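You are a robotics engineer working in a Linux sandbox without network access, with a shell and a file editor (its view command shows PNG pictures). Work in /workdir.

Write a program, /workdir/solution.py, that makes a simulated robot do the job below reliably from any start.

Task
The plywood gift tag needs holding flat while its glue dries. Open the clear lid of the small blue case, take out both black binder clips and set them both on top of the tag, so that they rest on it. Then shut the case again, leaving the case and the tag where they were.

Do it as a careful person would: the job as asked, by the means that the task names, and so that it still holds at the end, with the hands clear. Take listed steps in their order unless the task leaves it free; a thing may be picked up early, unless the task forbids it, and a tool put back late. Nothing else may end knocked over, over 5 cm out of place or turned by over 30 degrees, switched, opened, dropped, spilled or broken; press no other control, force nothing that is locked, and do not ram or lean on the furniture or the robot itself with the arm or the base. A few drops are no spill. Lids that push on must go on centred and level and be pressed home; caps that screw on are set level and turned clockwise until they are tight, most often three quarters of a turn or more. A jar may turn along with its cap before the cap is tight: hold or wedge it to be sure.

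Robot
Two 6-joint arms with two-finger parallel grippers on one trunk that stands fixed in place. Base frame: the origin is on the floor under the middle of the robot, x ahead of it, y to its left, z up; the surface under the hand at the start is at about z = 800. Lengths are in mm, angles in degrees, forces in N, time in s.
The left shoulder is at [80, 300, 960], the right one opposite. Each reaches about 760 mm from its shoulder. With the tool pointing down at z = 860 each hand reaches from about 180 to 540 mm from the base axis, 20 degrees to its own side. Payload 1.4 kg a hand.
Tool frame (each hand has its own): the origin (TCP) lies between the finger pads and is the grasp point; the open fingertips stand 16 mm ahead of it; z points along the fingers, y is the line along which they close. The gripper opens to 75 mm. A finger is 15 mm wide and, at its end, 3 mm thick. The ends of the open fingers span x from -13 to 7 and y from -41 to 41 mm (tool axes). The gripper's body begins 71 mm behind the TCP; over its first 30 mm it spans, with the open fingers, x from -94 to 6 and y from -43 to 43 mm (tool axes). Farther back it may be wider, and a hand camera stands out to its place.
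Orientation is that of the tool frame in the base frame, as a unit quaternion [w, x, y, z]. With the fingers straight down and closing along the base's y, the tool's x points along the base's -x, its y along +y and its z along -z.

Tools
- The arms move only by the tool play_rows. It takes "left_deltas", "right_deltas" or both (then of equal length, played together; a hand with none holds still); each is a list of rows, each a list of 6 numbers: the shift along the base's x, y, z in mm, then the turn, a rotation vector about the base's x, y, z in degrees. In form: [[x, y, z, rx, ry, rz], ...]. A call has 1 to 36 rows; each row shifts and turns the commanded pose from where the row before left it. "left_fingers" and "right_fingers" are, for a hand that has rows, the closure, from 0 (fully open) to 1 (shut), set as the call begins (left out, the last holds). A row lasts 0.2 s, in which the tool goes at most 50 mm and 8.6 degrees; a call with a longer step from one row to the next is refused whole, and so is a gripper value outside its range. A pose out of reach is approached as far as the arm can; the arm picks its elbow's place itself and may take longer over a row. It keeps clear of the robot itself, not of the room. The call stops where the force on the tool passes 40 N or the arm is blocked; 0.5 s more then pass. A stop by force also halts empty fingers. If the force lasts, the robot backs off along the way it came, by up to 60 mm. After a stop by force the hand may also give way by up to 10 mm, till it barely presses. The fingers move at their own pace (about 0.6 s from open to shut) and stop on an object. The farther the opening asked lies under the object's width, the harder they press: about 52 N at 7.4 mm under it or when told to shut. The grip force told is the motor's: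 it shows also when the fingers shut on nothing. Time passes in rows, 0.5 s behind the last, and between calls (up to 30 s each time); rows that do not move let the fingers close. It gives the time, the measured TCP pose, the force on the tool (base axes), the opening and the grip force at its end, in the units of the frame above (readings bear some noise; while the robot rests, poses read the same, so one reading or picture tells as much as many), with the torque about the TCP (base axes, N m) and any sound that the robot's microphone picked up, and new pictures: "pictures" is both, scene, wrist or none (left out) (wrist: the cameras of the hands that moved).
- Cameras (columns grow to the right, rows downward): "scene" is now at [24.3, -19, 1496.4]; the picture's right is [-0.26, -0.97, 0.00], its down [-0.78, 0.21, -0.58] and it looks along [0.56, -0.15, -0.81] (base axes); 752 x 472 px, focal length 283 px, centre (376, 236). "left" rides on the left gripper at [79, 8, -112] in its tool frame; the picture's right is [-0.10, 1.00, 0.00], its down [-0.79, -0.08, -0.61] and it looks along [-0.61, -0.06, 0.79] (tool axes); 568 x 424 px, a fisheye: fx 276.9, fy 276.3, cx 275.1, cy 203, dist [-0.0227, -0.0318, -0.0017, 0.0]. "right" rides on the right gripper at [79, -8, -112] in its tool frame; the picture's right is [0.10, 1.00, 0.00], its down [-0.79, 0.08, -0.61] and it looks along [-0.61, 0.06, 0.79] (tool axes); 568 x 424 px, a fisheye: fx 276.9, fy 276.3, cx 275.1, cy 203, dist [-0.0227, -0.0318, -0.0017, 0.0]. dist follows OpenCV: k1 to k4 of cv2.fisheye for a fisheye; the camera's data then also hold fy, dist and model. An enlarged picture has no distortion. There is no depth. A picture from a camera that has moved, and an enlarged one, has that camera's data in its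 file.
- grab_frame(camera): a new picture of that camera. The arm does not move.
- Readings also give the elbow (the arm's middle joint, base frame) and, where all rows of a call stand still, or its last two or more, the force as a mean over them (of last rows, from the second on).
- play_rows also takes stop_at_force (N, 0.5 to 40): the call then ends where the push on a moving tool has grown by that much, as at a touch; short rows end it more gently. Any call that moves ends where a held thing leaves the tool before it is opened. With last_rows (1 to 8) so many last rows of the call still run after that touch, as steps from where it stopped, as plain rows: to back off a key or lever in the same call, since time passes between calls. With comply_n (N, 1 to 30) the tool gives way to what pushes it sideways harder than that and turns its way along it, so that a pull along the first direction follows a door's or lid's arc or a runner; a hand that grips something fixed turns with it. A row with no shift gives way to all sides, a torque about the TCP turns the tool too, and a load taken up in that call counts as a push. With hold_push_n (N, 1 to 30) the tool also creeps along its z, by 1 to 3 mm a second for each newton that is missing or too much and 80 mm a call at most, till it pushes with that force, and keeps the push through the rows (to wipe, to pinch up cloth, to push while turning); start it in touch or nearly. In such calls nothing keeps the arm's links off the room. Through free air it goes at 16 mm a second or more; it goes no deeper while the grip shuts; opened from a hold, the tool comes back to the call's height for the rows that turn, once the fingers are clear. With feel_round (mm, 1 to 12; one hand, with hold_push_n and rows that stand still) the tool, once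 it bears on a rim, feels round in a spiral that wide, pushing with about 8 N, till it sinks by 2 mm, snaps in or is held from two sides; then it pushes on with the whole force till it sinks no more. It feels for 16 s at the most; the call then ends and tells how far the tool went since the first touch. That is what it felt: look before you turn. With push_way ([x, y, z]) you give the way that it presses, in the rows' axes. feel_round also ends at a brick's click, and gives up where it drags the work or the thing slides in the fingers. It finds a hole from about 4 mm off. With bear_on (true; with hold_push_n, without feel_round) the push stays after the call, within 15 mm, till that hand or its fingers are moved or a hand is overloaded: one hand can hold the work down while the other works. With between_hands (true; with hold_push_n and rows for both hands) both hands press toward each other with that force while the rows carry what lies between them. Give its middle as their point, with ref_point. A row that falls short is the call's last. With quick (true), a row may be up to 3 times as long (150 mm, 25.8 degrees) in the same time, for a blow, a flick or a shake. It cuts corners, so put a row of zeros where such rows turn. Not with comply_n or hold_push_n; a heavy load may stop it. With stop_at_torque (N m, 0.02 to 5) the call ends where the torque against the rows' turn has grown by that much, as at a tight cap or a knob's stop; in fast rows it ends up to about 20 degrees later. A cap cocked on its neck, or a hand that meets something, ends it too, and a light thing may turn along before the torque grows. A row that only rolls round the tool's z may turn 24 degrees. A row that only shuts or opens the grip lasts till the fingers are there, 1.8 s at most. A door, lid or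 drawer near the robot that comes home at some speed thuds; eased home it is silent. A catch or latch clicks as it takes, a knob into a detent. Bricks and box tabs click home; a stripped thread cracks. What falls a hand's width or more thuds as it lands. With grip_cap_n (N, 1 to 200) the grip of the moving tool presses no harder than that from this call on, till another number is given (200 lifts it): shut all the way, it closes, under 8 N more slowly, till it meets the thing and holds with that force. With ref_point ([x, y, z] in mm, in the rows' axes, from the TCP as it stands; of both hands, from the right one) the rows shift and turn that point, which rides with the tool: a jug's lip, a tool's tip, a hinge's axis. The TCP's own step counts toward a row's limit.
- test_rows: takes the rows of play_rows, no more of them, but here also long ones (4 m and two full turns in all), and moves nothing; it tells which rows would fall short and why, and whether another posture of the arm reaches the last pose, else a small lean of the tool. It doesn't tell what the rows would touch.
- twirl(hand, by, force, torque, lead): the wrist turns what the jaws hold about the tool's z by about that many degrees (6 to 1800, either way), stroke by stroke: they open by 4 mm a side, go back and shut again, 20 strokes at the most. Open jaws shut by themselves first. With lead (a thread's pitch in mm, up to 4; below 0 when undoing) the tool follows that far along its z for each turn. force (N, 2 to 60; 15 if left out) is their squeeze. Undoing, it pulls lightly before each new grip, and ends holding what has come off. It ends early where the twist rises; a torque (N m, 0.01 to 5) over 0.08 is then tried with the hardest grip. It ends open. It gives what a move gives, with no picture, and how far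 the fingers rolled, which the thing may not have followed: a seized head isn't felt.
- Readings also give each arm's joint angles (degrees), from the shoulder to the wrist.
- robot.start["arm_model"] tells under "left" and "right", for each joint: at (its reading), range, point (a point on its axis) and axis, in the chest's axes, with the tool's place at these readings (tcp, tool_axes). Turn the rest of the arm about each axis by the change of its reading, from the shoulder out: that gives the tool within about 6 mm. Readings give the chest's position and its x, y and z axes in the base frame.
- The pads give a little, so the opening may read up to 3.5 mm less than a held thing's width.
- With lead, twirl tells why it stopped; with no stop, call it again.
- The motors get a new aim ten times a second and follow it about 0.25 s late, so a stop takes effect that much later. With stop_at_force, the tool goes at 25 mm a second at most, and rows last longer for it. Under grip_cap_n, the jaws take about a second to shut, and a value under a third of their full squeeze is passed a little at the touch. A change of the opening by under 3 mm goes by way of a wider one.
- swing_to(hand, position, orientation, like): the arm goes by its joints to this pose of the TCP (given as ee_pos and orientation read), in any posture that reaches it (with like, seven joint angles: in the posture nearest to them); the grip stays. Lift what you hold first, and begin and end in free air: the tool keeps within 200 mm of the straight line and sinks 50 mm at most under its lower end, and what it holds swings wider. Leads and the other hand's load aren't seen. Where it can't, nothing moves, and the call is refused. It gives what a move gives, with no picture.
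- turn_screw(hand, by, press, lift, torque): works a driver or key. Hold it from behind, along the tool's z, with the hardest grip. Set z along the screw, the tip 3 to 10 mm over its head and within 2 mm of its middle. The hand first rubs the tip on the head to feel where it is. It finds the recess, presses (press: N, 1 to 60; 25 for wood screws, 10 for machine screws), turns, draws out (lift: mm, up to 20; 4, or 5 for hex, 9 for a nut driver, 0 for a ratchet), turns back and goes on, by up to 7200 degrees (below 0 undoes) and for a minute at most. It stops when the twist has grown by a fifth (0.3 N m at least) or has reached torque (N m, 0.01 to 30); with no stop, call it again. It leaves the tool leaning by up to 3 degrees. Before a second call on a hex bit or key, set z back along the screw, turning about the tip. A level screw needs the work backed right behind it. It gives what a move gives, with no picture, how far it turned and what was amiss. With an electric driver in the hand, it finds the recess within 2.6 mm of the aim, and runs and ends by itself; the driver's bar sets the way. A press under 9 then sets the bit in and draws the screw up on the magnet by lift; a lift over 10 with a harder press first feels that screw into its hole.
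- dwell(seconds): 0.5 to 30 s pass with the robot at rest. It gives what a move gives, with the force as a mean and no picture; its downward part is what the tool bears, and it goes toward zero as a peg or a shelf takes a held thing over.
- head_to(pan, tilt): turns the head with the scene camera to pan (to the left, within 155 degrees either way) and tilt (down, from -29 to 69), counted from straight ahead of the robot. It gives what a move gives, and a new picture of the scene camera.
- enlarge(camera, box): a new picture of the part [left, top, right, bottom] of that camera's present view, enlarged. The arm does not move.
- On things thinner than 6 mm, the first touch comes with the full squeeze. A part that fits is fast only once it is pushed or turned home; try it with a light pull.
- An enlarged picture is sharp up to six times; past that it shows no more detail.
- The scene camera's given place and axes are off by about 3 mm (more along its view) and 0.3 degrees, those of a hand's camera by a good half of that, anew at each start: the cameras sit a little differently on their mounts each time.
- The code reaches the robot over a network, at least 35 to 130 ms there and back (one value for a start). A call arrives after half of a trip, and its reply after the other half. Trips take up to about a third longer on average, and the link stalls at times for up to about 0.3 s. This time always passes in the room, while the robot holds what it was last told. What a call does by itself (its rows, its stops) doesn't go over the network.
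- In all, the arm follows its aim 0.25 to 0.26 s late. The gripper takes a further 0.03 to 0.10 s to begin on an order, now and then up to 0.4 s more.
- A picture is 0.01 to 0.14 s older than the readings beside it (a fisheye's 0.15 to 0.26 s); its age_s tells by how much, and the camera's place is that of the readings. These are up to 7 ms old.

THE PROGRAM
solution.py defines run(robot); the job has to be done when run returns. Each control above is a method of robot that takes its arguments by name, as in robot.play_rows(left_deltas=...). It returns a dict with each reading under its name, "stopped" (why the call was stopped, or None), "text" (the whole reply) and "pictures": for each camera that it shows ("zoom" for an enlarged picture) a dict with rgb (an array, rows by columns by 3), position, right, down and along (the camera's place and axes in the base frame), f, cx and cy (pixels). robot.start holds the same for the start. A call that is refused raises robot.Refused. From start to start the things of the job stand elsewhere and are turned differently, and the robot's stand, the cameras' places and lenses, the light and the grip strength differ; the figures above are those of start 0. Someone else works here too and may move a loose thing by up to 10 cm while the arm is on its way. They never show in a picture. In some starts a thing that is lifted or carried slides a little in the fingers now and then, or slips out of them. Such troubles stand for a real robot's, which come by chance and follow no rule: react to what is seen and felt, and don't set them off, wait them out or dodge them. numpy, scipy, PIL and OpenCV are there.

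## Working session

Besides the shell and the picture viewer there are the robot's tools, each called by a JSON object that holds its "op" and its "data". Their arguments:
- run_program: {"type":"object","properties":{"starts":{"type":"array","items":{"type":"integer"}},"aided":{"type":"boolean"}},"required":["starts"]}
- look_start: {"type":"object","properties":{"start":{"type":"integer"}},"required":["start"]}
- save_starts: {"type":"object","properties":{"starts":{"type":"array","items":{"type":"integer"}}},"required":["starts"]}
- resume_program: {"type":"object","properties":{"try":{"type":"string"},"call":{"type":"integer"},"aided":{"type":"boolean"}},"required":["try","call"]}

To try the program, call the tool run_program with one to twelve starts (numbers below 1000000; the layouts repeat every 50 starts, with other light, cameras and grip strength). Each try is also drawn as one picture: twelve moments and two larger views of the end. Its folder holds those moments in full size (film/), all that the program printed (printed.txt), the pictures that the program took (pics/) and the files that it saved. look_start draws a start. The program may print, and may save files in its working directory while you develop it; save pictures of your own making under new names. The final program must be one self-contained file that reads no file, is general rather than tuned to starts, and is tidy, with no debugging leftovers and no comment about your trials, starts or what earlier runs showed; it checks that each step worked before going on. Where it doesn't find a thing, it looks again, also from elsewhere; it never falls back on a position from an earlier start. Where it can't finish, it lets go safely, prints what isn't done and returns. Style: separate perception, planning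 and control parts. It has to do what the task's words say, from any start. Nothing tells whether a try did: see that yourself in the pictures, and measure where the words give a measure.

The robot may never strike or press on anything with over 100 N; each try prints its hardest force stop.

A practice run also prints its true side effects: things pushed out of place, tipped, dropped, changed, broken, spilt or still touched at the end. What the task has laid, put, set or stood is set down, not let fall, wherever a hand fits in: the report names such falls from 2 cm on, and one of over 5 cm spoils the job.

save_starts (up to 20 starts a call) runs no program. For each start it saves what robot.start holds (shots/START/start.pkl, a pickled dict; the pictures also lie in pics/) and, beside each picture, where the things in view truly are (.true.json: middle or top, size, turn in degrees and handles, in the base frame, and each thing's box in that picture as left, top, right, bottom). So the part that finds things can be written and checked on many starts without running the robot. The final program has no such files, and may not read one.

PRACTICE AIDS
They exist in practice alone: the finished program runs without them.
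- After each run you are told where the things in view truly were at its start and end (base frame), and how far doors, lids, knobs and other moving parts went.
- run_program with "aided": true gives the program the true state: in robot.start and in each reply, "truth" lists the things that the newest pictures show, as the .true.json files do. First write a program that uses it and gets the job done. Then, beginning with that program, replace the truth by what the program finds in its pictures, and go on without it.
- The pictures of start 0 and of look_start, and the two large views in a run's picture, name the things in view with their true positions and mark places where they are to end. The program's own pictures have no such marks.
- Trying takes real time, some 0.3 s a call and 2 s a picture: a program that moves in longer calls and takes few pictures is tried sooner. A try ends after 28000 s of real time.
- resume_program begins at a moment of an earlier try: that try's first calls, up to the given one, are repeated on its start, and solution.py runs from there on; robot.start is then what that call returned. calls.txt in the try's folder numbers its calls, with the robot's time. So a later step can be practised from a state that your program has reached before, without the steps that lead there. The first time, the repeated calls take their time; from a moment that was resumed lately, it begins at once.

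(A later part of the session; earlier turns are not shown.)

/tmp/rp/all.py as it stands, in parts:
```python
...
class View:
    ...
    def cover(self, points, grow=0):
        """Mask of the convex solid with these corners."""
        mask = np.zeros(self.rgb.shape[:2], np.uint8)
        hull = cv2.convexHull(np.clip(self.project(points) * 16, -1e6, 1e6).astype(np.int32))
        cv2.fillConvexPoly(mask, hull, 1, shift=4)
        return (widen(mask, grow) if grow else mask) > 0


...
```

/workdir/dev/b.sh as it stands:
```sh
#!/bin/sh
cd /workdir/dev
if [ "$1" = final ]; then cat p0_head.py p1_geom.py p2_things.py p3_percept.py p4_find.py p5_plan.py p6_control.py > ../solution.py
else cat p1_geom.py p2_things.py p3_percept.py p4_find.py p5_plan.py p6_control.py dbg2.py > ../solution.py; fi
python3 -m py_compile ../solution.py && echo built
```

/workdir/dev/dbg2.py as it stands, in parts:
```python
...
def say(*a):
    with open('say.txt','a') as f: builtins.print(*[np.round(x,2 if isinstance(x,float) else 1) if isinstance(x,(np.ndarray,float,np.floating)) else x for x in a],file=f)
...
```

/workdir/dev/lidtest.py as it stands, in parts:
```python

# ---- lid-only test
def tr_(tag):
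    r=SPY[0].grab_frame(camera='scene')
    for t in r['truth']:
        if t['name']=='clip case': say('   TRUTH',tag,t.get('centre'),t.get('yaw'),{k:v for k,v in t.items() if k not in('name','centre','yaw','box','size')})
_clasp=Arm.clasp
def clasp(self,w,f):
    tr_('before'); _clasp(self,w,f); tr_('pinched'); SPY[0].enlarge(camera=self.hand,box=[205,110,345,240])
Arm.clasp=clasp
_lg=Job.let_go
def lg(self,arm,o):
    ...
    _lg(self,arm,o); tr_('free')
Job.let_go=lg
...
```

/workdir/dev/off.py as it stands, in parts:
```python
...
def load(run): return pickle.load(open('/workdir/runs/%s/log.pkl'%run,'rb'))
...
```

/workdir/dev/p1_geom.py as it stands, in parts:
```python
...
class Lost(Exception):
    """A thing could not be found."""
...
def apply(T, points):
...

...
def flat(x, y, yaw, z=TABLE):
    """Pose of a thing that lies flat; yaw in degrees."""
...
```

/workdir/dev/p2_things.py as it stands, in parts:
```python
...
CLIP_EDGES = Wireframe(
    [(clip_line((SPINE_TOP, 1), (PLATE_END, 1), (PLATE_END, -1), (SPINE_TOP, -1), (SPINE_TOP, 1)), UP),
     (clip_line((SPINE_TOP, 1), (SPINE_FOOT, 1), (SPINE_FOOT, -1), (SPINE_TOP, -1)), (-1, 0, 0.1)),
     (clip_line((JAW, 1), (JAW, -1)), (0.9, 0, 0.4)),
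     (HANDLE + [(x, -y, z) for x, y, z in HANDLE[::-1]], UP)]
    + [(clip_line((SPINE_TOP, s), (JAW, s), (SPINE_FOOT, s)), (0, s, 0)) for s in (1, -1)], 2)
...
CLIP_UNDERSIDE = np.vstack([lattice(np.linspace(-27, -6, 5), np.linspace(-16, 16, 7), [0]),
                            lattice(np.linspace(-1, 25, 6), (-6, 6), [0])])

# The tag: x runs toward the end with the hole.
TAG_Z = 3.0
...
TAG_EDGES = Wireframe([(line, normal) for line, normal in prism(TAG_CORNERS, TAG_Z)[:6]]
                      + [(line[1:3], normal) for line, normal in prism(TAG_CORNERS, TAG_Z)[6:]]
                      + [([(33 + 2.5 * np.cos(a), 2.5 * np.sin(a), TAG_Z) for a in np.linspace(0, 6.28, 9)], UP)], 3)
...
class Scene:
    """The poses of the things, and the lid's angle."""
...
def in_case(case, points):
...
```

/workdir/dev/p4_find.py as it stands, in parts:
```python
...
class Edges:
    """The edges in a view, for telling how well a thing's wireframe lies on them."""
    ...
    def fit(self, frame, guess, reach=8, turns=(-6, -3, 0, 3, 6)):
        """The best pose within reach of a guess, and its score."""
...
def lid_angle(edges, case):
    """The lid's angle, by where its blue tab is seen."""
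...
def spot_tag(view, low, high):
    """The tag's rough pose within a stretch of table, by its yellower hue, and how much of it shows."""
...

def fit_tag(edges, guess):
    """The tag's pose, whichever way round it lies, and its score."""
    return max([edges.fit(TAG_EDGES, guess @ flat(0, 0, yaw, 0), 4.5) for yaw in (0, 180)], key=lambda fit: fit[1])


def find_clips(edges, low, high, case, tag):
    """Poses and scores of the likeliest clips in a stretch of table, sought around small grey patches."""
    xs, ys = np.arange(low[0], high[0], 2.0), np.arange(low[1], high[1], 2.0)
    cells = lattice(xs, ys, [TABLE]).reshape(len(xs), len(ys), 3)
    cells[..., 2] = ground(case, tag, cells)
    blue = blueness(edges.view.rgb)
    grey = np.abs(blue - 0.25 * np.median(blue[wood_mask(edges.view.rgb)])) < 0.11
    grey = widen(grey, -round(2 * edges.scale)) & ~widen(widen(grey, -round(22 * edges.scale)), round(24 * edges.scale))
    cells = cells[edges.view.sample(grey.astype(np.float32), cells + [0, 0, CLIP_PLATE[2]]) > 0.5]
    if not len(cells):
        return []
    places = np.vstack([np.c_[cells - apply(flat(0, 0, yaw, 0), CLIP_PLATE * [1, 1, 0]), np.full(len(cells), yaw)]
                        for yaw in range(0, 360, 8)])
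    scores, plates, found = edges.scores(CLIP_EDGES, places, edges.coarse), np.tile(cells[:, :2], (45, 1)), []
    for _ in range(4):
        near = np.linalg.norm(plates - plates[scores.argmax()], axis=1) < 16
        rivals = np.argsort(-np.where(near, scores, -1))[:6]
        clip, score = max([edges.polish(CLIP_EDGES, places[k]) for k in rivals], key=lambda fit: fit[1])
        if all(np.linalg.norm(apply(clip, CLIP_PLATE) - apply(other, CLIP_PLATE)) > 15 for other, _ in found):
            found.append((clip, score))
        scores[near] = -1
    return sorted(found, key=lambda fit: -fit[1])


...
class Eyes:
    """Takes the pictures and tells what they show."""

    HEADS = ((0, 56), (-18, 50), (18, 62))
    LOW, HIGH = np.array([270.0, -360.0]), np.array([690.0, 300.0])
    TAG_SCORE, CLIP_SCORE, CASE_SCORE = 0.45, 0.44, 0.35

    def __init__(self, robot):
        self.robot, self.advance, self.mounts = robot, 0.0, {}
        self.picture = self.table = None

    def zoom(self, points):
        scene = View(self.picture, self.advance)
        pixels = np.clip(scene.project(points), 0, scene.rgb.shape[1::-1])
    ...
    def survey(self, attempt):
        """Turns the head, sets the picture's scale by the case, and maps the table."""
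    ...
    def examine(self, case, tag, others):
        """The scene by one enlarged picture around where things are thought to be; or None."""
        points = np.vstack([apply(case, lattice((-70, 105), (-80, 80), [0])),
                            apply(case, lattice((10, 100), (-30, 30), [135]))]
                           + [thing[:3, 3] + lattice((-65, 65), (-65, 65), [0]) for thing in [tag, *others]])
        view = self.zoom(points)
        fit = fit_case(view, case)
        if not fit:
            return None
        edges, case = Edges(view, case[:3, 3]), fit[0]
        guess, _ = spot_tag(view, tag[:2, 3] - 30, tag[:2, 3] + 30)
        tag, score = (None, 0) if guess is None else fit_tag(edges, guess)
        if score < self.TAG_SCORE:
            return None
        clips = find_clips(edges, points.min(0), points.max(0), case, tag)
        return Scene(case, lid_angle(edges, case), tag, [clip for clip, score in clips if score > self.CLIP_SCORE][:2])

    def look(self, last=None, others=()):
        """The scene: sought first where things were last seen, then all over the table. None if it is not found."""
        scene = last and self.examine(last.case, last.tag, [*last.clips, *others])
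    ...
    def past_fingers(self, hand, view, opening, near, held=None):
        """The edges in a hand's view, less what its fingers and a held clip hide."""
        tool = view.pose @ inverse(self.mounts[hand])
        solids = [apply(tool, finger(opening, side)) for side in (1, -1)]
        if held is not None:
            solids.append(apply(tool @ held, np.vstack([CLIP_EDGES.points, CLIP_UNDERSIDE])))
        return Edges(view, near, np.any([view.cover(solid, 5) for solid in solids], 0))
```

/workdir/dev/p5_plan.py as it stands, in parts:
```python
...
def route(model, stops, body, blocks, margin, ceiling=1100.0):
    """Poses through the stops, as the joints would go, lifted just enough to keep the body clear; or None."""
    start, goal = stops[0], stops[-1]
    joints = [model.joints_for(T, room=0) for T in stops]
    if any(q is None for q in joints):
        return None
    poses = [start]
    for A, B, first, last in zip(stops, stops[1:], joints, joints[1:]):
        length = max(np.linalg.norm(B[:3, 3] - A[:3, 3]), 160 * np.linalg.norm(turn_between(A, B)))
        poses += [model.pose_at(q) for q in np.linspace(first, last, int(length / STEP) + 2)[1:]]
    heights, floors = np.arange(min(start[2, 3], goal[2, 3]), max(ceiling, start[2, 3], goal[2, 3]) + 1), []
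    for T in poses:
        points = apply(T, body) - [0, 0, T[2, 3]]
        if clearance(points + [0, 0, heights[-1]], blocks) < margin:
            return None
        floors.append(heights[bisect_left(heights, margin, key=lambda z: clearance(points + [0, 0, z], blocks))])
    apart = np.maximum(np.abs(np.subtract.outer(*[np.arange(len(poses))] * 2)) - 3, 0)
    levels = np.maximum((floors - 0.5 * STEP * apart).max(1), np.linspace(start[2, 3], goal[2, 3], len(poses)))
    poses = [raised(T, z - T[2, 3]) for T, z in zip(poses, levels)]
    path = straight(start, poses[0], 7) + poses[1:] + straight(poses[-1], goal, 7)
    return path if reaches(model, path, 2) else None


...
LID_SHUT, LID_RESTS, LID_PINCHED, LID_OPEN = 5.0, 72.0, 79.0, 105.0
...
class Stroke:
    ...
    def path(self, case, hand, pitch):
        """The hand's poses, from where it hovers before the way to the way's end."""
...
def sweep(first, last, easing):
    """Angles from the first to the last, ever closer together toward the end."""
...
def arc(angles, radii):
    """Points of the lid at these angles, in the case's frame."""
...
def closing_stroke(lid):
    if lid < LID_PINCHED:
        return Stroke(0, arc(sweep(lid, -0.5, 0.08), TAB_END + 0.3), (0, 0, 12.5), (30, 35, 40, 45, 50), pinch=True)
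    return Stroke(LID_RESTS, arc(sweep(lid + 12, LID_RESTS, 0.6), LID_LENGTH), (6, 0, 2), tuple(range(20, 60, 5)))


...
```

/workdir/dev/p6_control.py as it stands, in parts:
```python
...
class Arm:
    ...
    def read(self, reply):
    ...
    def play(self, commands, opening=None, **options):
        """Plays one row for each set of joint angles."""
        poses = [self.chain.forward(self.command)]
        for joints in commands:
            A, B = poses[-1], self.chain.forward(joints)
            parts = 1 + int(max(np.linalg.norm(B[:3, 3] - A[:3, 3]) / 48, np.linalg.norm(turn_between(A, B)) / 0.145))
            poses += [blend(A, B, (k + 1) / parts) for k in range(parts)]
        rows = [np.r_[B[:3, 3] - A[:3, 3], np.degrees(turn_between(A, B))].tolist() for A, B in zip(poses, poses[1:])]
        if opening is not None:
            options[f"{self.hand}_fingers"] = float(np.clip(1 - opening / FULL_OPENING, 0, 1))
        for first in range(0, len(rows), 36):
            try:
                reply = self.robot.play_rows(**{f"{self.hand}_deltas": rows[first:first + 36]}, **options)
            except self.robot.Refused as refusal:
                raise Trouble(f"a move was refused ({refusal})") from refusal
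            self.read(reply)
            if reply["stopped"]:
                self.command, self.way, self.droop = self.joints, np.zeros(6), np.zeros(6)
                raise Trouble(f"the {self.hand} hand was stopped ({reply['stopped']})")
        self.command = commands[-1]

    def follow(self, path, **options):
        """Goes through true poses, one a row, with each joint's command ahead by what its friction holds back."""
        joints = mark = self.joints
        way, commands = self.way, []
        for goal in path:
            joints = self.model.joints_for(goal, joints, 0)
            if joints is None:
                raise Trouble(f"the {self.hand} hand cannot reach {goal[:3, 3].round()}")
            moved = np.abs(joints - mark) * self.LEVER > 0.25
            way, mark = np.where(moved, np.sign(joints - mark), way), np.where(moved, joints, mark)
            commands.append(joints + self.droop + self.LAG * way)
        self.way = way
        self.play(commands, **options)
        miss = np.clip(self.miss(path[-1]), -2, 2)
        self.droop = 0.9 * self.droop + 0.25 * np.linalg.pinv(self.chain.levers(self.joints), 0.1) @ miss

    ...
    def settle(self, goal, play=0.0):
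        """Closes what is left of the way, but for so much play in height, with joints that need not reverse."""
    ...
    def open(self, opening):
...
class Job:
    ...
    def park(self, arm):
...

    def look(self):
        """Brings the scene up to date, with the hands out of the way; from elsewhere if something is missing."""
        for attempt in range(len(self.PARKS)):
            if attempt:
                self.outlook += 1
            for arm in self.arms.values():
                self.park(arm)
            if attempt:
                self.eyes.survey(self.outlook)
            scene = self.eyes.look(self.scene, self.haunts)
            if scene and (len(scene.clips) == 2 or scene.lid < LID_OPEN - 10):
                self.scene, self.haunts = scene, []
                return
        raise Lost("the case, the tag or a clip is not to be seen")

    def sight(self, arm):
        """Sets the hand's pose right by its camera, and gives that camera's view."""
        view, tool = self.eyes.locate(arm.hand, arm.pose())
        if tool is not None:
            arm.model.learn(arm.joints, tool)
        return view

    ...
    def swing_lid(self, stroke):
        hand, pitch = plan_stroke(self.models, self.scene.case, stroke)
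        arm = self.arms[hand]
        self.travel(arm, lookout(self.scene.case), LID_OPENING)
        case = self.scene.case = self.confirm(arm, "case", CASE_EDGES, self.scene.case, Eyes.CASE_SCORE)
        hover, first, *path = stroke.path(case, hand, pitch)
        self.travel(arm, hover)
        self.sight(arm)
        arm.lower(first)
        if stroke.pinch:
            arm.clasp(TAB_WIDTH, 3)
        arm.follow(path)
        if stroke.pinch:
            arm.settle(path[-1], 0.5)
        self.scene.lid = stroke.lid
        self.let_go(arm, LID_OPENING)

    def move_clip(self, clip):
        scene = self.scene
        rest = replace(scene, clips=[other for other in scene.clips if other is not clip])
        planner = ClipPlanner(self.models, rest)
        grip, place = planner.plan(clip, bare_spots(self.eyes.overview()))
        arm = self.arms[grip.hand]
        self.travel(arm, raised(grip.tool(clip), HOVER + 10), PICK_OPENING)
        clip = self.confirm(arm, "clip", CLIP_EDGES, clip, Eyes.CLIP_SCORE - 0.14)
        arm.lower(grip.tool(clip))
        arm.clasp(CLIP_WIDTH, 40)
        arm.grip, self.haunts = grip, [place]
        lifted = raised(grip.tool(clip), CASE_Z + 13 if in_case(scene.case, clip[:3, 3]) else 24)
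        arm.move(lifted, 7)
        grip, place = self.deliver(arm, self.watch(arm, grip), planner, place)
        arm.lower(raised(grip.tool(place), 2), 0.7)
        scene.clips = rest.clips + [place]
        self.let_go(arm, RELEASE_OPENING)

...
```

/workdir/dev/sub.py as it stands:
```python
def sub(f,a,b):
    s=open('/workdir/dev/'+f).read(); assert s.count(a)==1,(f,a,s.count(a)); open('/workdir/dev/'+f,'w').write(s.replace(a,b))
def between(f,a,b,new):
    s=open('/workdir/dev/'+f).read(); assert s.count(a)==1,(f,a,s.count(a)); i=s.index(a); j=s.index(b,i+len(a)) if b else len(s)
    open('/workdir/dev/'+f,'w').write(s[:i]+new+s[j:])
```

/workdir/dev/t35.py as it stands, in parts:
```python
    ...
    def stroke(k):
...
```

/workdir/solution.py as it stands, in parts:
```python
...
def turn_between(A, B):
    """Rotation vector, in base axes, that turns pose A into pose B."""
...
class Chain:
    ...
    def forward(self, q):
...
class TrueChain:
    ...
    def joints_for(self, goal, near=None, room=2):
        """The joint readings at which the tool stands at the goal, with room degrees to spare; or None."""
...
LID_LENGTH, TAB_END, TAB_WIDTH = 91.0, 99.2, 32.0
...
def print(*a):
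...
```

View /workdir/m.png

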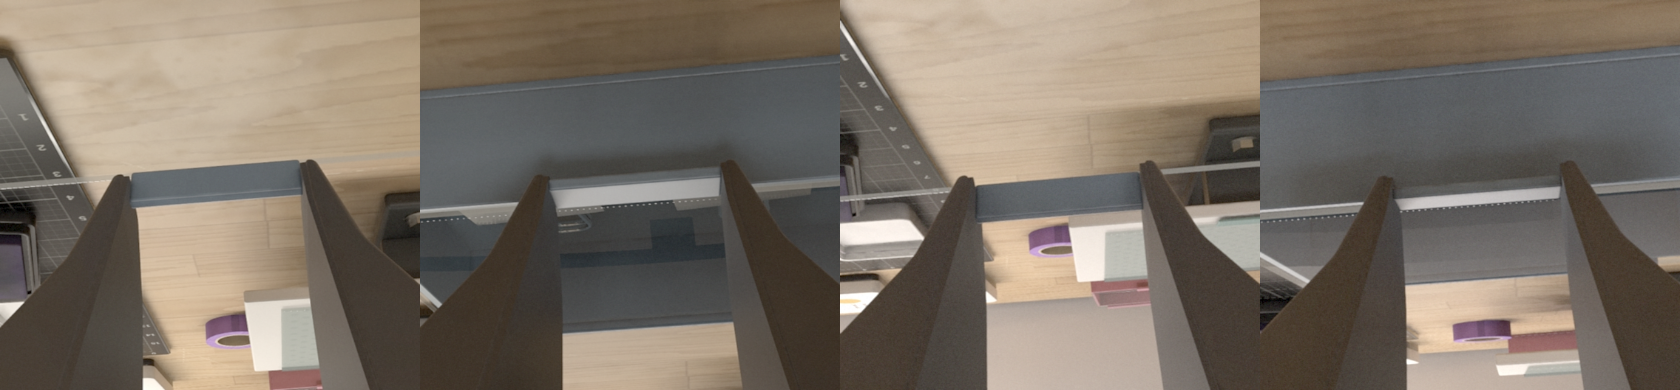

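```bash
cd /workdir/dev; cat > e.py <<'E'
exec(open('sub.py').read())
sub('p5_plan.py','arc(sweep(lid, -0.5, 0.08), TAB_END + 0.3), (0, 0, 12.5), (30, 35, 40, 45, 50), pinch=True)','arc(sweep(lid, 0.5, 0.08), TAB_END - 2), (-2, 0, 14), (30, 35, 40, 45, 50), pinch=True)')
sub('p6_control.py','''        if stroke.pinch:
            arm.settle(path[-1], 0.5)
''','')
between('p6_control.py','        poses = [self.chain.forward(self.command)]','        rows = [','''        steps = [self.command]
        for joints in commands:
            A, B = self.chain.forward(steps[-1]), self.chain.forward(joints)
            size = max(np.linalg.norm(B[:3, 3] - A[:3, 3]) / 40, np.linalg.norm(turn_between(A, B)) / 0.13,
                       np.abs(joints - steps[-1])[:3].max() / 0.06)
            steps += list(np.linspace(steps[-1], joints, int(size) + 2)[1:])
        poses = [self.chain.forward(joints) for joints in steps]
''')
sub('p6_control.py','''            if reply["stopped"]:
''','''            if reply["stopped"]:
                self.read(self.robot.dwell(seconds=1.5))
''')
sub('p6_control.py','joints = self.model.joints_for(goal, joints, 0)','joints = self.model.joints_for(goal, joints, -3)')
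sub('p5_plan.py','joints = [model.joints_for(T, room=0) for T in stops]','joints = [model.joints_for(T, room=-3) for T in stops]')
E
python3 e.py; ./b.sh;  cat lidtest.py >> ../solution.py; ls ../runs | tr '\n' ' '; python3 - <<'E'
import pickle,glob,numpy as np
for d in sorted(glob.glob('/workdir/runs/*/log.pkl')):
    try: log=pickle.load(open(d,'rb'))
    except Exception: continue
    last=None
    for i,e in enumerate(log):
        r=e[2] if len(e)>2 else None
        if not isinstance(r,dict): continue
        for t in r.get('truth') or []:
            if 'gift' in t['name']:
                c=np.array(t['centre'])
                if last is not None and np.linalg.norm(c-last[1])>8: print(d,last,i,c,r['time'],r['left_ee_pos'],r['right_ee_pos'])
                last=(i,c)
E
```

```text
built
003_start0 004_start0 004_start1 004_start7 005_start7 006_start0 007_start1 008_start1 009_start0 010_start0 010_start1 011_start0 011_start1 012_start0 013_start0 014_start0 015_start0 016_start1 016_start10 016_start3 016_start7 017_start1 017_start12 017_start3 017_start7 018_start12 018_start3 018_start7 019_start3 020_start11 020_start13 020_start14 020_start19 020_start2 020_start4 020_start5 020_start6 020_start8 020_start9 021_start5 021_start8 
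```

{"op": "run_program", "data": {"starts": [8,10,13], "aided": true}}

```text
start 8: the program ran to its end; ended at 115 s after 57 calls; force stops 0; side effects: none; picture: runs/022_start8/film.png
truly, at the start (base frame, mm): clip case lid middle [534.0, 150.0, 831.0], turned to -0.0 degrees (shut 0.0, open 120.0); binder clip middle [535.0, 175.0, 811.0], turned -85.0 degrees; plywood gift tag middle [485.0, -19.0, 801.0], turned 158.0 degrees; binder clip middle [535.0, 125.0, 811.0], turned -85.0 degrees; clip case middle [535.0, 150.0, 815.0], turned -90.0 degrees; grey ink pad lid middle [679.0, -422.0, 820.0], turned 2.0 degrees; grey ink pad middle [679.0, -422.0, 814.0], turned 2.0 degrees; stamps drawer middle [598.0, 415.0, 618.0], slid to 0.0 (shut 0.0, open 340.0); embosser crank middle [757.0, 375.0, 870.0], turned to 0.0 degrees (shut 0.0, open 360.0); masking tape strip middle [792.0, -274.0, 813.0], turned -90.0 degrees; background stamp middle [820.0, -413.0, 817.0], turned -89.0 degrees; inks drawer middle [598.0, 415.0, 514.0], slid to 0.0 (shut 0.0, open 340.0); card panel middle [817.0, -166.0, 810.0], its own corners [[746.0, -113.0, 810.0], [748.0, -222.0, 810.0], [889.0, -219.0, 810.0], [887.0, -110.0, 810.0]], 100% lying open
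truly, at the end (base frame, mm): clip case lid middle [536.0, 153.0, 831.0], turned to -0.0 degrees (shut 0.0, open 120.0); binder clip middle [537.0, 178.0, 811.0], turned -83.0 degrees; plywood gift tag middle [485.0, -19.0, 801.0], turned 158.0 degrees; binder clip middle [538.0, 128.0, 811.0], turned -84.0 degrees; clip case middle [538.0, 153.0, 815.0], turned -89.0 degrees; grey ink pad lid middle [679.0, -422.0, 820.0], turned 2.0 degrees; grey ink pad middle [679.0, -422.0, 814.0], turned 2.0 degrees; stamps drawer middle [598.0, 415.0, 618.0], slid to 0.0 (shut 0.0, open 340.0); embosser crank middle [757.0, 375.0, 870.0], turned to 0.0 degrees (shut 0.0, open 360.0)
truly, parts that move: clip case lid turns from 0 (shut) to 120 (open) degrees: -0 at the start, -0 to 104.8 on the way, -0 at the end; stamps drawer slides from 0 (shut) to 340 (open) mm: 0 at the start, 0 to 0 on the way, 0 at the end; embosser crank turns from 0 (shut) to 360 (open) degrees: 0 at the start, 0 to 0 on the way, 0 at the end; inks drawer slides from 0 (shut) to 340 (open) mm: 0 at the start, 0 to 0 on the way, 0 at the end; embossing folder leaf turns from 0 (shut) to 112 (open) degrees: -0 at the start, -0 to -0 on the way, -0 at the end; embosser platform slides from 0 (shut) to 252 (open) mm: 0 at the start, 0 to 0 on the way, 0 at the end
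Done: both clips rest on the tag and the case is shut.

start 10: the program ran to its end; ended at 124 s after 59 calls; force stops 0; side effects: none; picture: runs/022_start10/film.png
truly, at the start (base frame, mm): clip case lid middle [534.0, 50.0, 831.0], turned to -0.0 degrees (shut 0.0, open 120.0); binder clip middle [535.0, 75.0, 811.0], turned -85.0 degrees; plywood gift tag middle [582.0, -125.0, 801.0], turned 55.0 degrees; binder clip middle [535.0, 25.0, 811.0], turned -85.0 degrees; clip case middle [535.0, 50.0, 815.0], turned -90.0 degrees; stamps drawer middle [598.0, 315.0, 618.0], slid to 0.0 (shut 0.0, open 340.0); embosser crank middle [757.0, 275.0, 870.0], turned to 0.0 degrees (shut 0.0, open 360.0); grey ink pad lid middle [679.0, -522.0, 820.0], turned 2.0 degrees; grey ink pad middle [679.0, -522.0, 814.0], turned 2.0 degrees; masking tape strip middle [792.0, -374.0, 813.0], turned -90.0 degrees; inks drawer middle [598.0, 315.0, 514.0], slid to 0.0 (shut 0.0, open 340.0); card panel middle [817.0, -266.0, 810.0], its own corners [[746.0, -213.0, 810.0], [748.0, -322.0, 810.0], [889.0, -319.0, 810.0], [887.0, -210.0, 810.0]], 100% lying open
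truly, at the end (base frame, mm): clip case lid middle [535.0, 54.0, 831.0], turned to -0.0 degrees (shut 0.0, open 120.0); binder clip middle [536.0, 79.0, 811.0], turned -83.0 degrees; plywood gift tag middle [582.0, -125.0, 801.0], turned 55.0 degrees; binder clip middle [537.0, 29.0, 811.0], turned -85.0 degrees; grey ink pad lid middle [679.0, -522.0, 820.0], turned 2.0 degrees; grey ink pad middle [679.0, -522.0, 814.0], turned 2.0 degrees; stamps drawer middle [598.0, 315.0, 618.0], slid to 0.0 (shut 0.0, open 340.0); clip case middle [537.0, 54.0, 815.0], turned -89.0 degrees; embosser crank middle [757.0, 275.0, 870.0], turned to 0.0 degrees (shut 0.0, open 360.0); masking tape strip middle [792.0, -374.0, 813.0], turned -90.0 degrees
truly, parts that move: clip case lid turns from 0 (shut) to 120 (open) degrees: -0 at the start, -0 to 105.7 on the way, -0 at the end; stamps drawer slides from 0 (shut) to 340 (open) mm: 0 at the start, 0 to 0 on the way, 0 at the end; embosser crank turns from 0 (shut) to 360 (open) degrees: 0 at the start, 0 to 0 on the way, 0 at the end; inks drawer slides from 0 (shut) to 340 (open) mm: 0 at the start, 0 to 0 on the way, 0 at the end; embossing folder leaf turns from 0 (shut) to 112 (open) degrees: -0 at the start, -0 to -0 on the way, -0 at the end; embosser platform slides from 0 (shut) to 252 (open) mm: 0 at the start, 0 to 0 on the way, 0 at the end
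Done: both clips rest on the tag and the case is shut.

start 13: the program ran to its end; ended at 119 s after 60 calls; force stops 0; side effects: none; picture: runs/022_start13/film.png
truly, at the start (base frame, mm): clip case lid middle [534.0, 150.0, 831.0], turned to -0.0 degrees (shut 0.0, open 120.0); binder clip middle [535.0, 175.0, 811.0], turned -85.0 degrees; plywood gift tag middle [504.0, -4.0, 801.0], turned 6.0 degrees; binder clip middle [535.0, 125.0, 811.0], turned -85.0 degrees; clip case middle [535.0, 150.0, 815.0], turned -90.0 degrees; grey ink pad lid middle [679.0, -422.0, 820.0], turned 2.0 degrees; grey ink pad middle [679.0, -422.0, 814.0], turned 2.0 degrees; stamps drawer middle [598.0, 415.0, 618.0], slid to 0.0 (shut 0.0, open 340.0); embosser crank middle [757.0, 375.0, 870.0], turned to 0.0 degrees (shut 0.0, open 360.0); masking tape strip middle [792.0, -274.0, 813.0], turned -90.0 degrees; inks drawer middle [598.0, 415.0, 514.0], slid to 0.0 (shut 0.0, open 340.0); background stamp middle [820.0, -413.0, 817.0], turned -89.0 degrees; card panel middle [817.0, -166.0, 810.0], its own corners [[746.0, -113.0, 810.0], [748.0, -222.0, 810.0], [889.0, -219.0, 810.0], [887.0, -110.0, 810.0]], 100% lying open
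truly, at the end (base frame, mm): clip case lid middle [537.0, 149.0, 831.0], turned to -0.0 degrees (shut 0.0, open 120.0); binder clip middle [537.0, 174.0, 811.0], turned -84.0 degrees; plywood gift tag middle [504.0, -4.0, 801.0], turned 6.0 degrees; binder clip middle [538.0, 124.0, 811.0], turned -85.0 degrees; clip case middle [538.0, 149.0, 815.0], turned -90.0 degrees; grey ink pad lid middle [679.0, -422.0, 820.0], turned 2.0 degrees; grey ink pad middle [679.0, -422.0, 814.0], turned 2.0 degrees; stamps drawer middle [598.0, 415.0, 618.0], slid to 0.0 (shut 0.0, open 340.0); embosser crank middle [757.0, 375.0, 870.0], turned to 0.0 degrees (shut 0.0, open 360.0)
truly, parts that move: clip case lid turns from 0 (shut) to 120 (open) degrees: -0 at the start, -0 to 105.2 on the way, -0 at the end; stamps drawer slides from 0 (shut) to 340 (open) mm: 0 at the start, 0 to 0 on the way, 0 at the end; embosser crank turns from 0 (shut) to 360 (open) degrees: 0 at the start, 0 to 0 on the way, 0 at the end; inks drawer slides from 0 (shut) to 340 (open) mm: 0 at the start, 0 to 0 on the way, 0 at the end; embossing folder leaf turns from 0 (shut) to 112 (open) degrees: -0 at the start, -0 to -0 on the way, -0 at the end; embosser platform slides from 0 (shut) to 252 (open) mm: 0 at the start, 0 to 0 on the way, 0 at the end
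Done: both clips rest on the tag and the case is shut.
```

```bash
cd /workdir; for s in 8 10 13; do echo == $s; grep -E "TRUTH|heard|follow left (3[5-9]|4[0-9])|true tool|stroke" runs/022_start$s/say.txt | cut -c1-140; done; ls runs/005_start7; cat runs/005_start7/calls.txt | head -20 | cut -c1-200; cat runs/005_start7/printed.txt | head -20 | cut -c1-200
```

```text
== 8
#12 t6 stroke ('left', 60) 0 -> 105 
   #22 t38 follow left 41 to [597.4 147.  937.1  89.9] miss [-0.   0.3 -0. ] rot [0.1 0.3 0. ] F [-4.7  1.8  0.4] w 48.0
   TRUTH free [536.0, 150.0, 815.0] -90.0 {'tilt': 0, 'foot_top_z': [800.0, 830.0]}
#27 t48 stroke ('left', 45) 0 -> 72 
   TRUTH free [536.0, 150.0, 815.0] -90.0 {'tilt': 0, 'foot_top_z': [800.0, 830.0]}
#38 t78 stroke ('left', 30) 0 -> 0 pinch
   TRUTH before [536.0, 150.0, 815.0] -90.0 {'tilt': 0, 'foot_top_z': [800.0, 830.0]}
   TRUTH pinched [536.0, 150.0, 815.0] -90.0 {'tilt': 0, 'foot_top_z': [800.0, 830.0]}
   #49 t106 follow left 39 to [ 472.8  146.6  843.  -179.4] miss [-2.7 -1.  -1.7] rot [ 0.2  0.5 -0.1] F [ 1.6 -0.4  2.2] w 31.8
   TRUTH down [538.0, 153.0, 815.0] -89.0 {'tilt': 0, 'foot_top_z': [800.0, 830.0]}
   true tool in case [-55.7   3.7  44.8]
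   TRUTH free [538.0, 153.0, 815.0] -89.0 {'tilt': 0, 'foot_top_z': [800.0, 830.0]}
== 10
#12 t6 stroke ('left', 60) 0 -> 105 
   #19 t37 follow left 41 to [601.7  46.  937.1  89.2] miss [-0.  -0.3 -0.9] rot [ 0.1  0.1 -0.2] F [-3.3  2.4  1.3] w 48.1
   TRUTH free [536.0, 50.0, 815.0] -90.0 {'tilt': 0, 'foot_top_z': [800.0, 830.0]}
#24 t48 stroke ('left', 55) 0 -> 72 
   TRUTH free [535.0, 50.0, 815.0] -90.0 {'tilt': 0, 'foot_top_z': [800.0, 830.0]}
#36 t80 stroke ('left', 35) 0 -> 0 pinch
   TRUTH before [536.0, 50.0, 815.0] -90.0 {'tilt': 0, 'foot_top_z': [800.0, 830.0]}
   TRUTH pinched [536.0, 51.0, 815.0] -90.0 {'tilt': 0, 'foot_top_z': [800.0, 830.0]}
  #51 heard: thud
   #51 t113 follow left 39 to [ 473.8   48.   842.2 -179.9] miss [-2.1 -0.6 -1.6] rot [ 0.1  0.4 -0.1] F [1.6 1.4 2.9] w 31.9
   TRUTH down [536.0, 54.0, 815.0] -89.0 {'tilt': 0, 'foot_top_z': [800.0, 830.0]}
   true tool in case [-57.4   3.9  43.6]
   TRUTH free [537.0, 54.0, 815.0] -89.0 {'tilt': 0, 'foot_top_z': [800.0, 830.0]}
== 13
#12 t6 stroke ('left', 60) 0 -> 105 
   #19 t34 follow left 41 to [602.6 152.1 937.1  90.3] miss [-0.3  0.9 -1.1] rot [ 0.2 -0.  -0.3] F [-5.1  1.6  0.1] w 48.0
   TRUTH free [535.0, 150.0, 815.0] -90.0 {'tilt': 0, 'foot_top_z': [800.0, 830.0]}
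#24 t44 stroke ('left', 45) 0 -> 72 
   TRUTH free [535.0, 150.0, 815.0] -90.0 {'tilt': 0, 'foot_top_z': [800.0, 830.0]}
#41 t82 stroke ('left', 30) 0 -> 0 pinch
   TRUTH before [535.0, 150.0, 815.0] -90.0 {'tilt': 0, 'foot_top_z': [800.0, 830.0]}
   TRUTH pinched [536.0, 149.0, 815.0] -90.0 {'tilt': 0, 'foot_top_z': [800.0, 830.0]}
   #52 t109 follow left 39 to [ 477.1  151.6  843.  -179.7] miss [-1.9  1.2 -1.7] rot [ 0.3  0.2 -0. ] F [0.4 1.3 3.2] w 31.8
   TRUTH down [537.0, 149.0, 815.0] -90.0 {'tilt': 0, 'foot_top_z': [800.0, 831.0]}
   true tool in case [-56.9  -0.6  46.3]
  #56 heard: thud
   TRUTH free [538.0, 149.0, 815.0] -90.0 {'tilt': 0, 'foot_top_z': [800.0, 830.0]}
calls.txt
film
film.png
log.pkl
pics
printed.txt
say.txt
solution.py
1 3.0 s play_rows
2 7.7 s play_rows
3 9.3 s dwell
4 9.3 s enlarge
5 13.3 s play_rows
6 14.8 s dwell
7 14.9 s enlarge
8 18.8 s play_rows
9 20.4 s dwell
10 20.5 s enlarge
11 25.4 s play_rows
12 25.5 s enlarge
13 25.5 s enlarge
14 25.6 s enlarge
```

```bash
cd /workdir; cat runs/005_start7/say.txt | head -30 | cut -c1-220; tail -40 runs/005_start7/solution.py | cut -c1-200
```

```text
left to [ 450.  100. 1000.] err [-0.8  1.2 -3.3] [ 0.   0.6 -0.2] F [-2.1, 1.3, -1.8] w 75.0
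left to [ 450.   20. 1000.] err [-2.8 -1.2  0.2] [0.5 0.4 0. ] F [-5.0, 0.9, 1.2] w 40.9
left to [ 450.   20. 1000.] err [-1.5 -0.6  2.2] [-0.1 -0.1 -0.2] F [-4.4, 0.4, 1.1] w 0.0
left to [ 450.   20. 1000.] err [ 2.5  0.9 -4.1] [0.5 0.7 0.1] F [4.8, -0.9, -2.2] w 0.0
left to [420. -50. 900.] err [1.6 1.8 3.7] [-0.5 -0.  -0.2] F [-4.4, 5.5, -1.8] w 75.0
0.48 times; it has an f, cx and cy of its own (568, 568, 3) 132.4 283.8 283.8 [ 0.7699 -0.3511 -0.5328]
0.48 times; it has an f, cx and cy of its own (568, 568, 3) 132.4 283.8 283.8 [ 0.7699 -0.3511 -0.5328]
1.38 times; it has an f, cx and cy of its own (568, 568, 3) 381.1 284.1 426.9 [ 0.7699 -0.3511 -0.5328]
    def call(s,name,**k):
        r=getattr(s.robot,name)(**k); LOG.append((name,r))
        if 'left_ee_pos' in r: s.last=r
        if r.get('stopped'): print('STOP',r['stopped'])
        return r
    def move(s,h,T,step=25,turn=6,still=2,fingers=None,**k):
        C=s.cmd[h]; d=T[:3,3]-C[:3,3]; w=np.degrees(rlog(T[:3,:3]@C[:3,:3].T))
        n=int(max(1,np.ceil(np.linalg.norm(d)/step),np.ceil(np.linalg.norm(w)/turn)))
        rows=[(np.r_[d,w]/n).tolist()]*n+[[0.]*6]*still
        k[h+'_deltas']=rows
        if fingers is not None: k[h+'_fingers']=fingers
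        r=s.call('play_rows',**k); s.cmd[h]=T.copy()
        M=reading(r,h); r['cmd']=T.copy(); r['hand']=h
        say(h,'to',T[:3,3].round(1),'err',(M[:3,3]-T[:3,3]).round(1),np.degrees(rlog(M[:3,:3]@T[:3,:3].T)).round(1),'F',r[h+'_force'],'w',r[h+'_grip_width'])
        return r
    def zoom_at(s,p,half):
        c=s.robot.start['pictures']['scene']
        d=np.array(p)-c['position']; z=d@c['along']
        u=c['cx']+c['f']*d@c['right']/z; v=c['cy']+c['f']*d@c['down']/z; k=half*c['f']/z
        return s.call('enlarge',camera='scene',box=[int(u-k),int(v-k*.62),int(u+k),int(v+k*.62)])
def dump():
    pickle.dump(LOG,open('log.pkl','wb'))
def say(*a):
    with open('say.txt','a') as f: print(*a,file=f)
def run(robot):
    a=H(robot)
    cam=robot.start['pictures']['scene']['position']
    p=np.array([450,20,1000.]); u=(cam-p)/np.linalg.norm(cam-p)
    e1=np.cross(u,[0,1,0]);e1/=np.linalg.norm(e1);z=np.cross(u,e1)
    a.move('left',tool((450,100,1000),-20,30))
    Ry=np.array([np.cross(-u,z),-u,z]).T; Rx=np.array([-u,np.cross(z,-u),z]).T
    for R,f in ((Rx,0.45),(Ry,1)):
        a.move('left',pose(R,p),fingers=f); a.call('dwell',seconds=1)
        a.zoom_at(p-40*z,130)
    a.move('left',pose(Rx,p));a.call('dwell',seconds=1)
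    a.zoom_at(p-40*z,130)
    a.move('left',tool((420,-50,900),-20,20),fingers=0,pictures='wrist')
    for box in ([0,0,568,424],[60,0,500,300],[130,20,420,250]):
        r=a.call('enlarge',camera='left',box=box); v=r['pictures']['zoom']; say(r['text'],v['rgb'].shape,v['f'],v['cx'],v['cy'],v['along'])
    dump()
```

View /workdir/runs/005_start7/film.png

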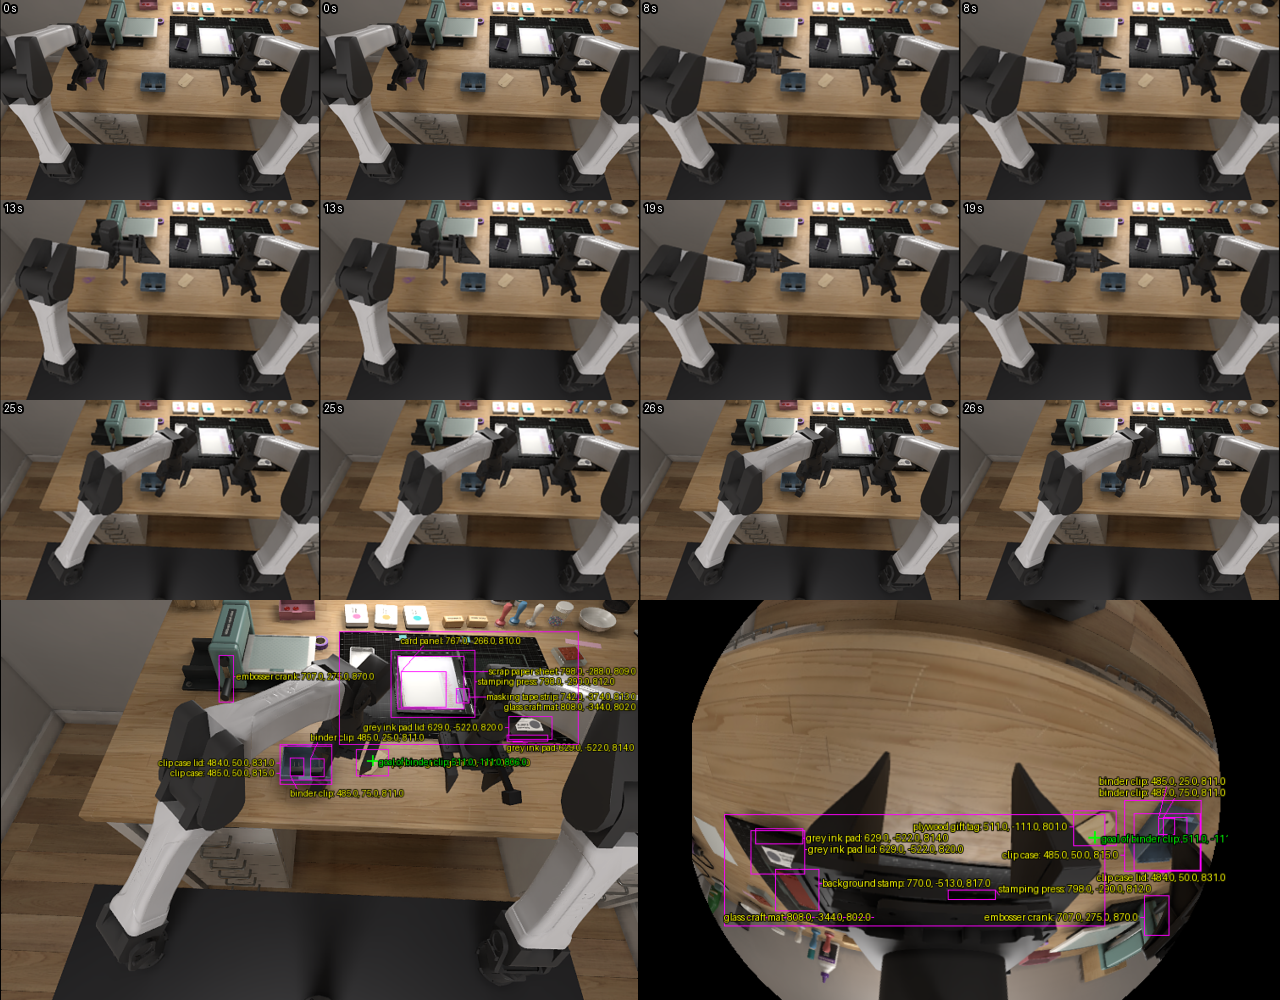

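```bash
cd /workdir; python3 - <<'E'
import pickle,glob,numpy as np,json
for d in sorted(glob.glob('/workdir/runs/*')):
    s=int(d.split('start')[1])
    try: log=pickle.load(open(d+'/log.pkl','rb'))
    except Exception as e: print(d,'nolog'); continue
    tr=json.load(open(glob.glob('shots/%d/pics/*scene*.true.json'%s)[0]))['things']
    ref=np.array([t for t in tr if 'gift' in t['name']][0]['centre']); n=0
    for i,e in enumerate(log):
        r=e[-1]
        if not isinstance(r,dict): continue
        for t in r.get('truth') or []:
            if 'gift' in t['name']:
                c=np.array(t['centre']); n+=1
                if np.linalg.norm(c-ref)>6: print(d,ref,i,c,r.get('time'),r.get('left_ee_pos'),r.get('right_ee_pos')); ref=c
    if not n: print(d,'no truth')
E
grep -l -i -E "someone|moved" runs/*/printed.txt runs/*/calls.txt | head
```

```text
/workdir/runs/003_start0 nolog
/workdir/runs/004_start7 [ 511. -111.  801.] 19 [465. -64. 801.] 32.8 [399.1, 299.3, 900.9] [511.0, -111.6, 854.1]
/workdir/runs/005_start7 no truth
/workdir/runs/012_start0 nolog
/workdir/runs/014_start0 [ 443. -176.  801.] 43 [ 441. -183.  801.] 91.0 [360.1, 382.6, 896.3] [431.2, -187.0, 855.5]
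/workdir/runs/019_start3 nolog
```

```bash
cd /workdir; python3 - <<'E'
import glob,re,numpy as np
rows=[]
for d in sorted(glob.glob('runs/018*')+glob.glob('runs/02[0-2]*')):
    T=open(d+'/say.txt').read().split('\n')
    for i,l in enumerate(T):
        if 'find_clips' in l and 'examine' in T[i+1]:
            c=[(np.array(a.split(),float),float(b)) for a,b in re.findall(r"'\[(.*?)\]', (\S+?)\)",l)]
            if len(c)>2 and c[2][1]>.38: print(d[5:],'false',c[2],'dist',[round(np.linalg.norm(c[2][0][:2]-k[0][:2])) for k in c[:2]],re.search('lid (\S+)',T[i+1]+' lid -').group(1))
            if len(c)>1 and c[1][1]<.6: print(d[5:],'weak',c[1],re.search('lid (\S+)',T[i+1]+' lid -').group(1))
E
```

```text
018_start3 false (array([546.7,  -3.1, 800. , -90.6]), 0.41) dist [59, 171] 108.8
018_start3 false (array([520.5, -23.4, 800. , 178.9]), 0.41) dist [142, 37] 109.0
018_start3 false (array([547.5,  -3.3, 800. , -88.7]), 0.42) dist [59, 91] 108.5
018_start3 false (array([547. ,  -3.3, 800. , -89.1]), 0.4) dist [59, 91] 72.0
018_start3 false (array([547.7,  -3.5, 800. , -88.6]), 0.4) dist [59, 91] 0.0
020_start11 false (array([ 524.4,    6.4,  800. , -177.3]), 0.41) dist [112, 148] 0.0
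020_start11 false (array([524.6, -33.2, 800. , 177.8]), 0.4) dist [140, 181] 107.5
020_start11 false (array([ 523.9,    6.1,  800. , -177.3]), 0.4) dist [200, 148] 107.5
020_start6 false (array([ 327.4,  170.7,  800. , -165.2]), 0.47) dist [227, 211] 0.0
020_start6 false (array([ 329.5,  175.2,  800. , -178.2]), 0.46) dist [227, 210] 107.8
020_start6 false (array([ 329.6,  175.3,  800. , -178.8]), 0.44) dist [300, 210] 107.8
020_start6 false (array([ 329.7,  175.1,  800. , -178.4]), 0.46) dist [257, 300] 108.2
020_start6 false (array([ 329.6,  175.2,  800. , -178.4]), 0.45) dist [257, 300] 70.5
020_start6 false (array([ 329.6,  175. ,  800. , -178. ]), 0.48) dist [256, 300] 0.0
020_start9 false (array([579.3, -44.5, 800. , 177.1]), 0.43) dist [110, 146] 0.0
020_start9 false (array([579.2, -44.6, 800. , 177.1]), 0.4) dist [110, 145] 106.2
020_start9 false (array([578.9, -44.6, 800. , 178.9]), 0.39) dist [191, 145] 107.2
020_start9 false (array([579.5, -44.7, 800. , 177.1]), 0.39) dist [191, 144] 107.5
020_start9 false (array([579.6, -44.7, 800. , 177.1]), 0.45) dist [203, 165] 108.0
020_start9 false (array([579.4, -44.5, 800. , 177.1]), 0.39) dist [159, 189] 108.0
020_start9 weak (array([ 421.9, -149.3,  803. ,   86.3]), 0.56) 108.0
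022_start13 weak (array([541. , 176.1, 802. ,   6. ]), 0.58) 0.0<stdin>:8: SyntaxWarning: invalid escape sequence '\S'
<stdin>:9: SyntaxWarning: invalid escape sequence '\S'
```

```bash
cd /workdir/dev; cat > e.py <<'E'
exec(open('sub.py').read())
sub('p5_plan.py','arc(sweep(lid, 0.5, 0.08), TAB_END - 2), (-2, 0, 14), (30, 35, 40, 45, 50), pinch=True)','arc(sweep(lid, -0.5, 0.08), TAB_END - 2), (-2, 0, 14), (30, 35, 40, 45, 50), pinch=True)')
sub('p4_find.py','0.45, 0.44, 0.35','0.45, 0.5, 0.35')
sub('p6_control.py','Eyes.CLIP_SCORE - 0.14','Eyes.CLIP_SCORE - 0.2')
between('p4_find.py','        guess, _ = spot_tag(view, tag[:2, 3] - 30','    def look(self','''        guess, _ = spot_tag(view, tag[:2, 3] - 30, tag[:2, 3] + 30)
        guesses = [tag] if guess is None else [guess, tag]
        clips = find_clips(edges, points.min(0), points.max(0), case, guesses[0])
        clips = [clip for clip, score in clips[:2] if score > self.CLIP_SCORE]
        hidden = [view.cover(apply(clip, CLIP_SOLID), 2) for clip in clips]
        tag, score = fit_tag(Edges(view, case[:3, 3], np.any(hidden, 0) if clips else None), *guesses)
        return Scene(case, lid_angle(edges, case), tag, clips) if score > self.TAG_SCORE else None

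''')
between('p4_find.py','def fit_tag(','\n\ndef find_clips','''def fit_tag(edges, *guesses):
    """The tag's pose, whichever way round it lies, and its score."""
    fits = [edges.fit(TAG_EDGES, guess @ flat(0, 0, yaw, 0), 4.5) for guess in guesses for yaw in (0, 180)]
    return max(fits, key=lambda fit: fit[1])
''')
sub('p4_find.py','np.vstack([CLIP_EDGES.points, CLIP_UNDERSIDE])','CLIP_SOLID')
sub('p2_things.py','''(-6, 6), [0])])
''','''(-6, 6), [0])])
CLIP_SOLID = np.vstack([CLIP_EDGES.points, CLIP_UNDERSIDE])
''')
between('p6_control.py','    def look(self):','    def sight(','''    def look(self):
        """Brings the scene up to date, with the hands out of the way; from elsewhere if something is missing."""
        last = self.scene
        emptied = last and sum(not in_case(last.case, clip[:3, 3]) for clip in last.clips) == 2
        for attempt in range(len(self.PARKS)):
            if attempt:
                self.outlook += 1
            for arm in self.arms.values():
                self.park(arm)
            if attempt:
                self.eyes.survey(self.outlook)
            scene = self.eyes.look(last, self.haunts)
            if scene and (len(scene.clips) == 2 or (scene.lid < LID_OPEN - 10 and not emptied)):
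                self.scene, self.haunts = scene, []
                return
        raise Lost("the case, the tag or a clip is not to be seen")

''')
E
python3 e.py; ./b.sh
```

```text
built
```

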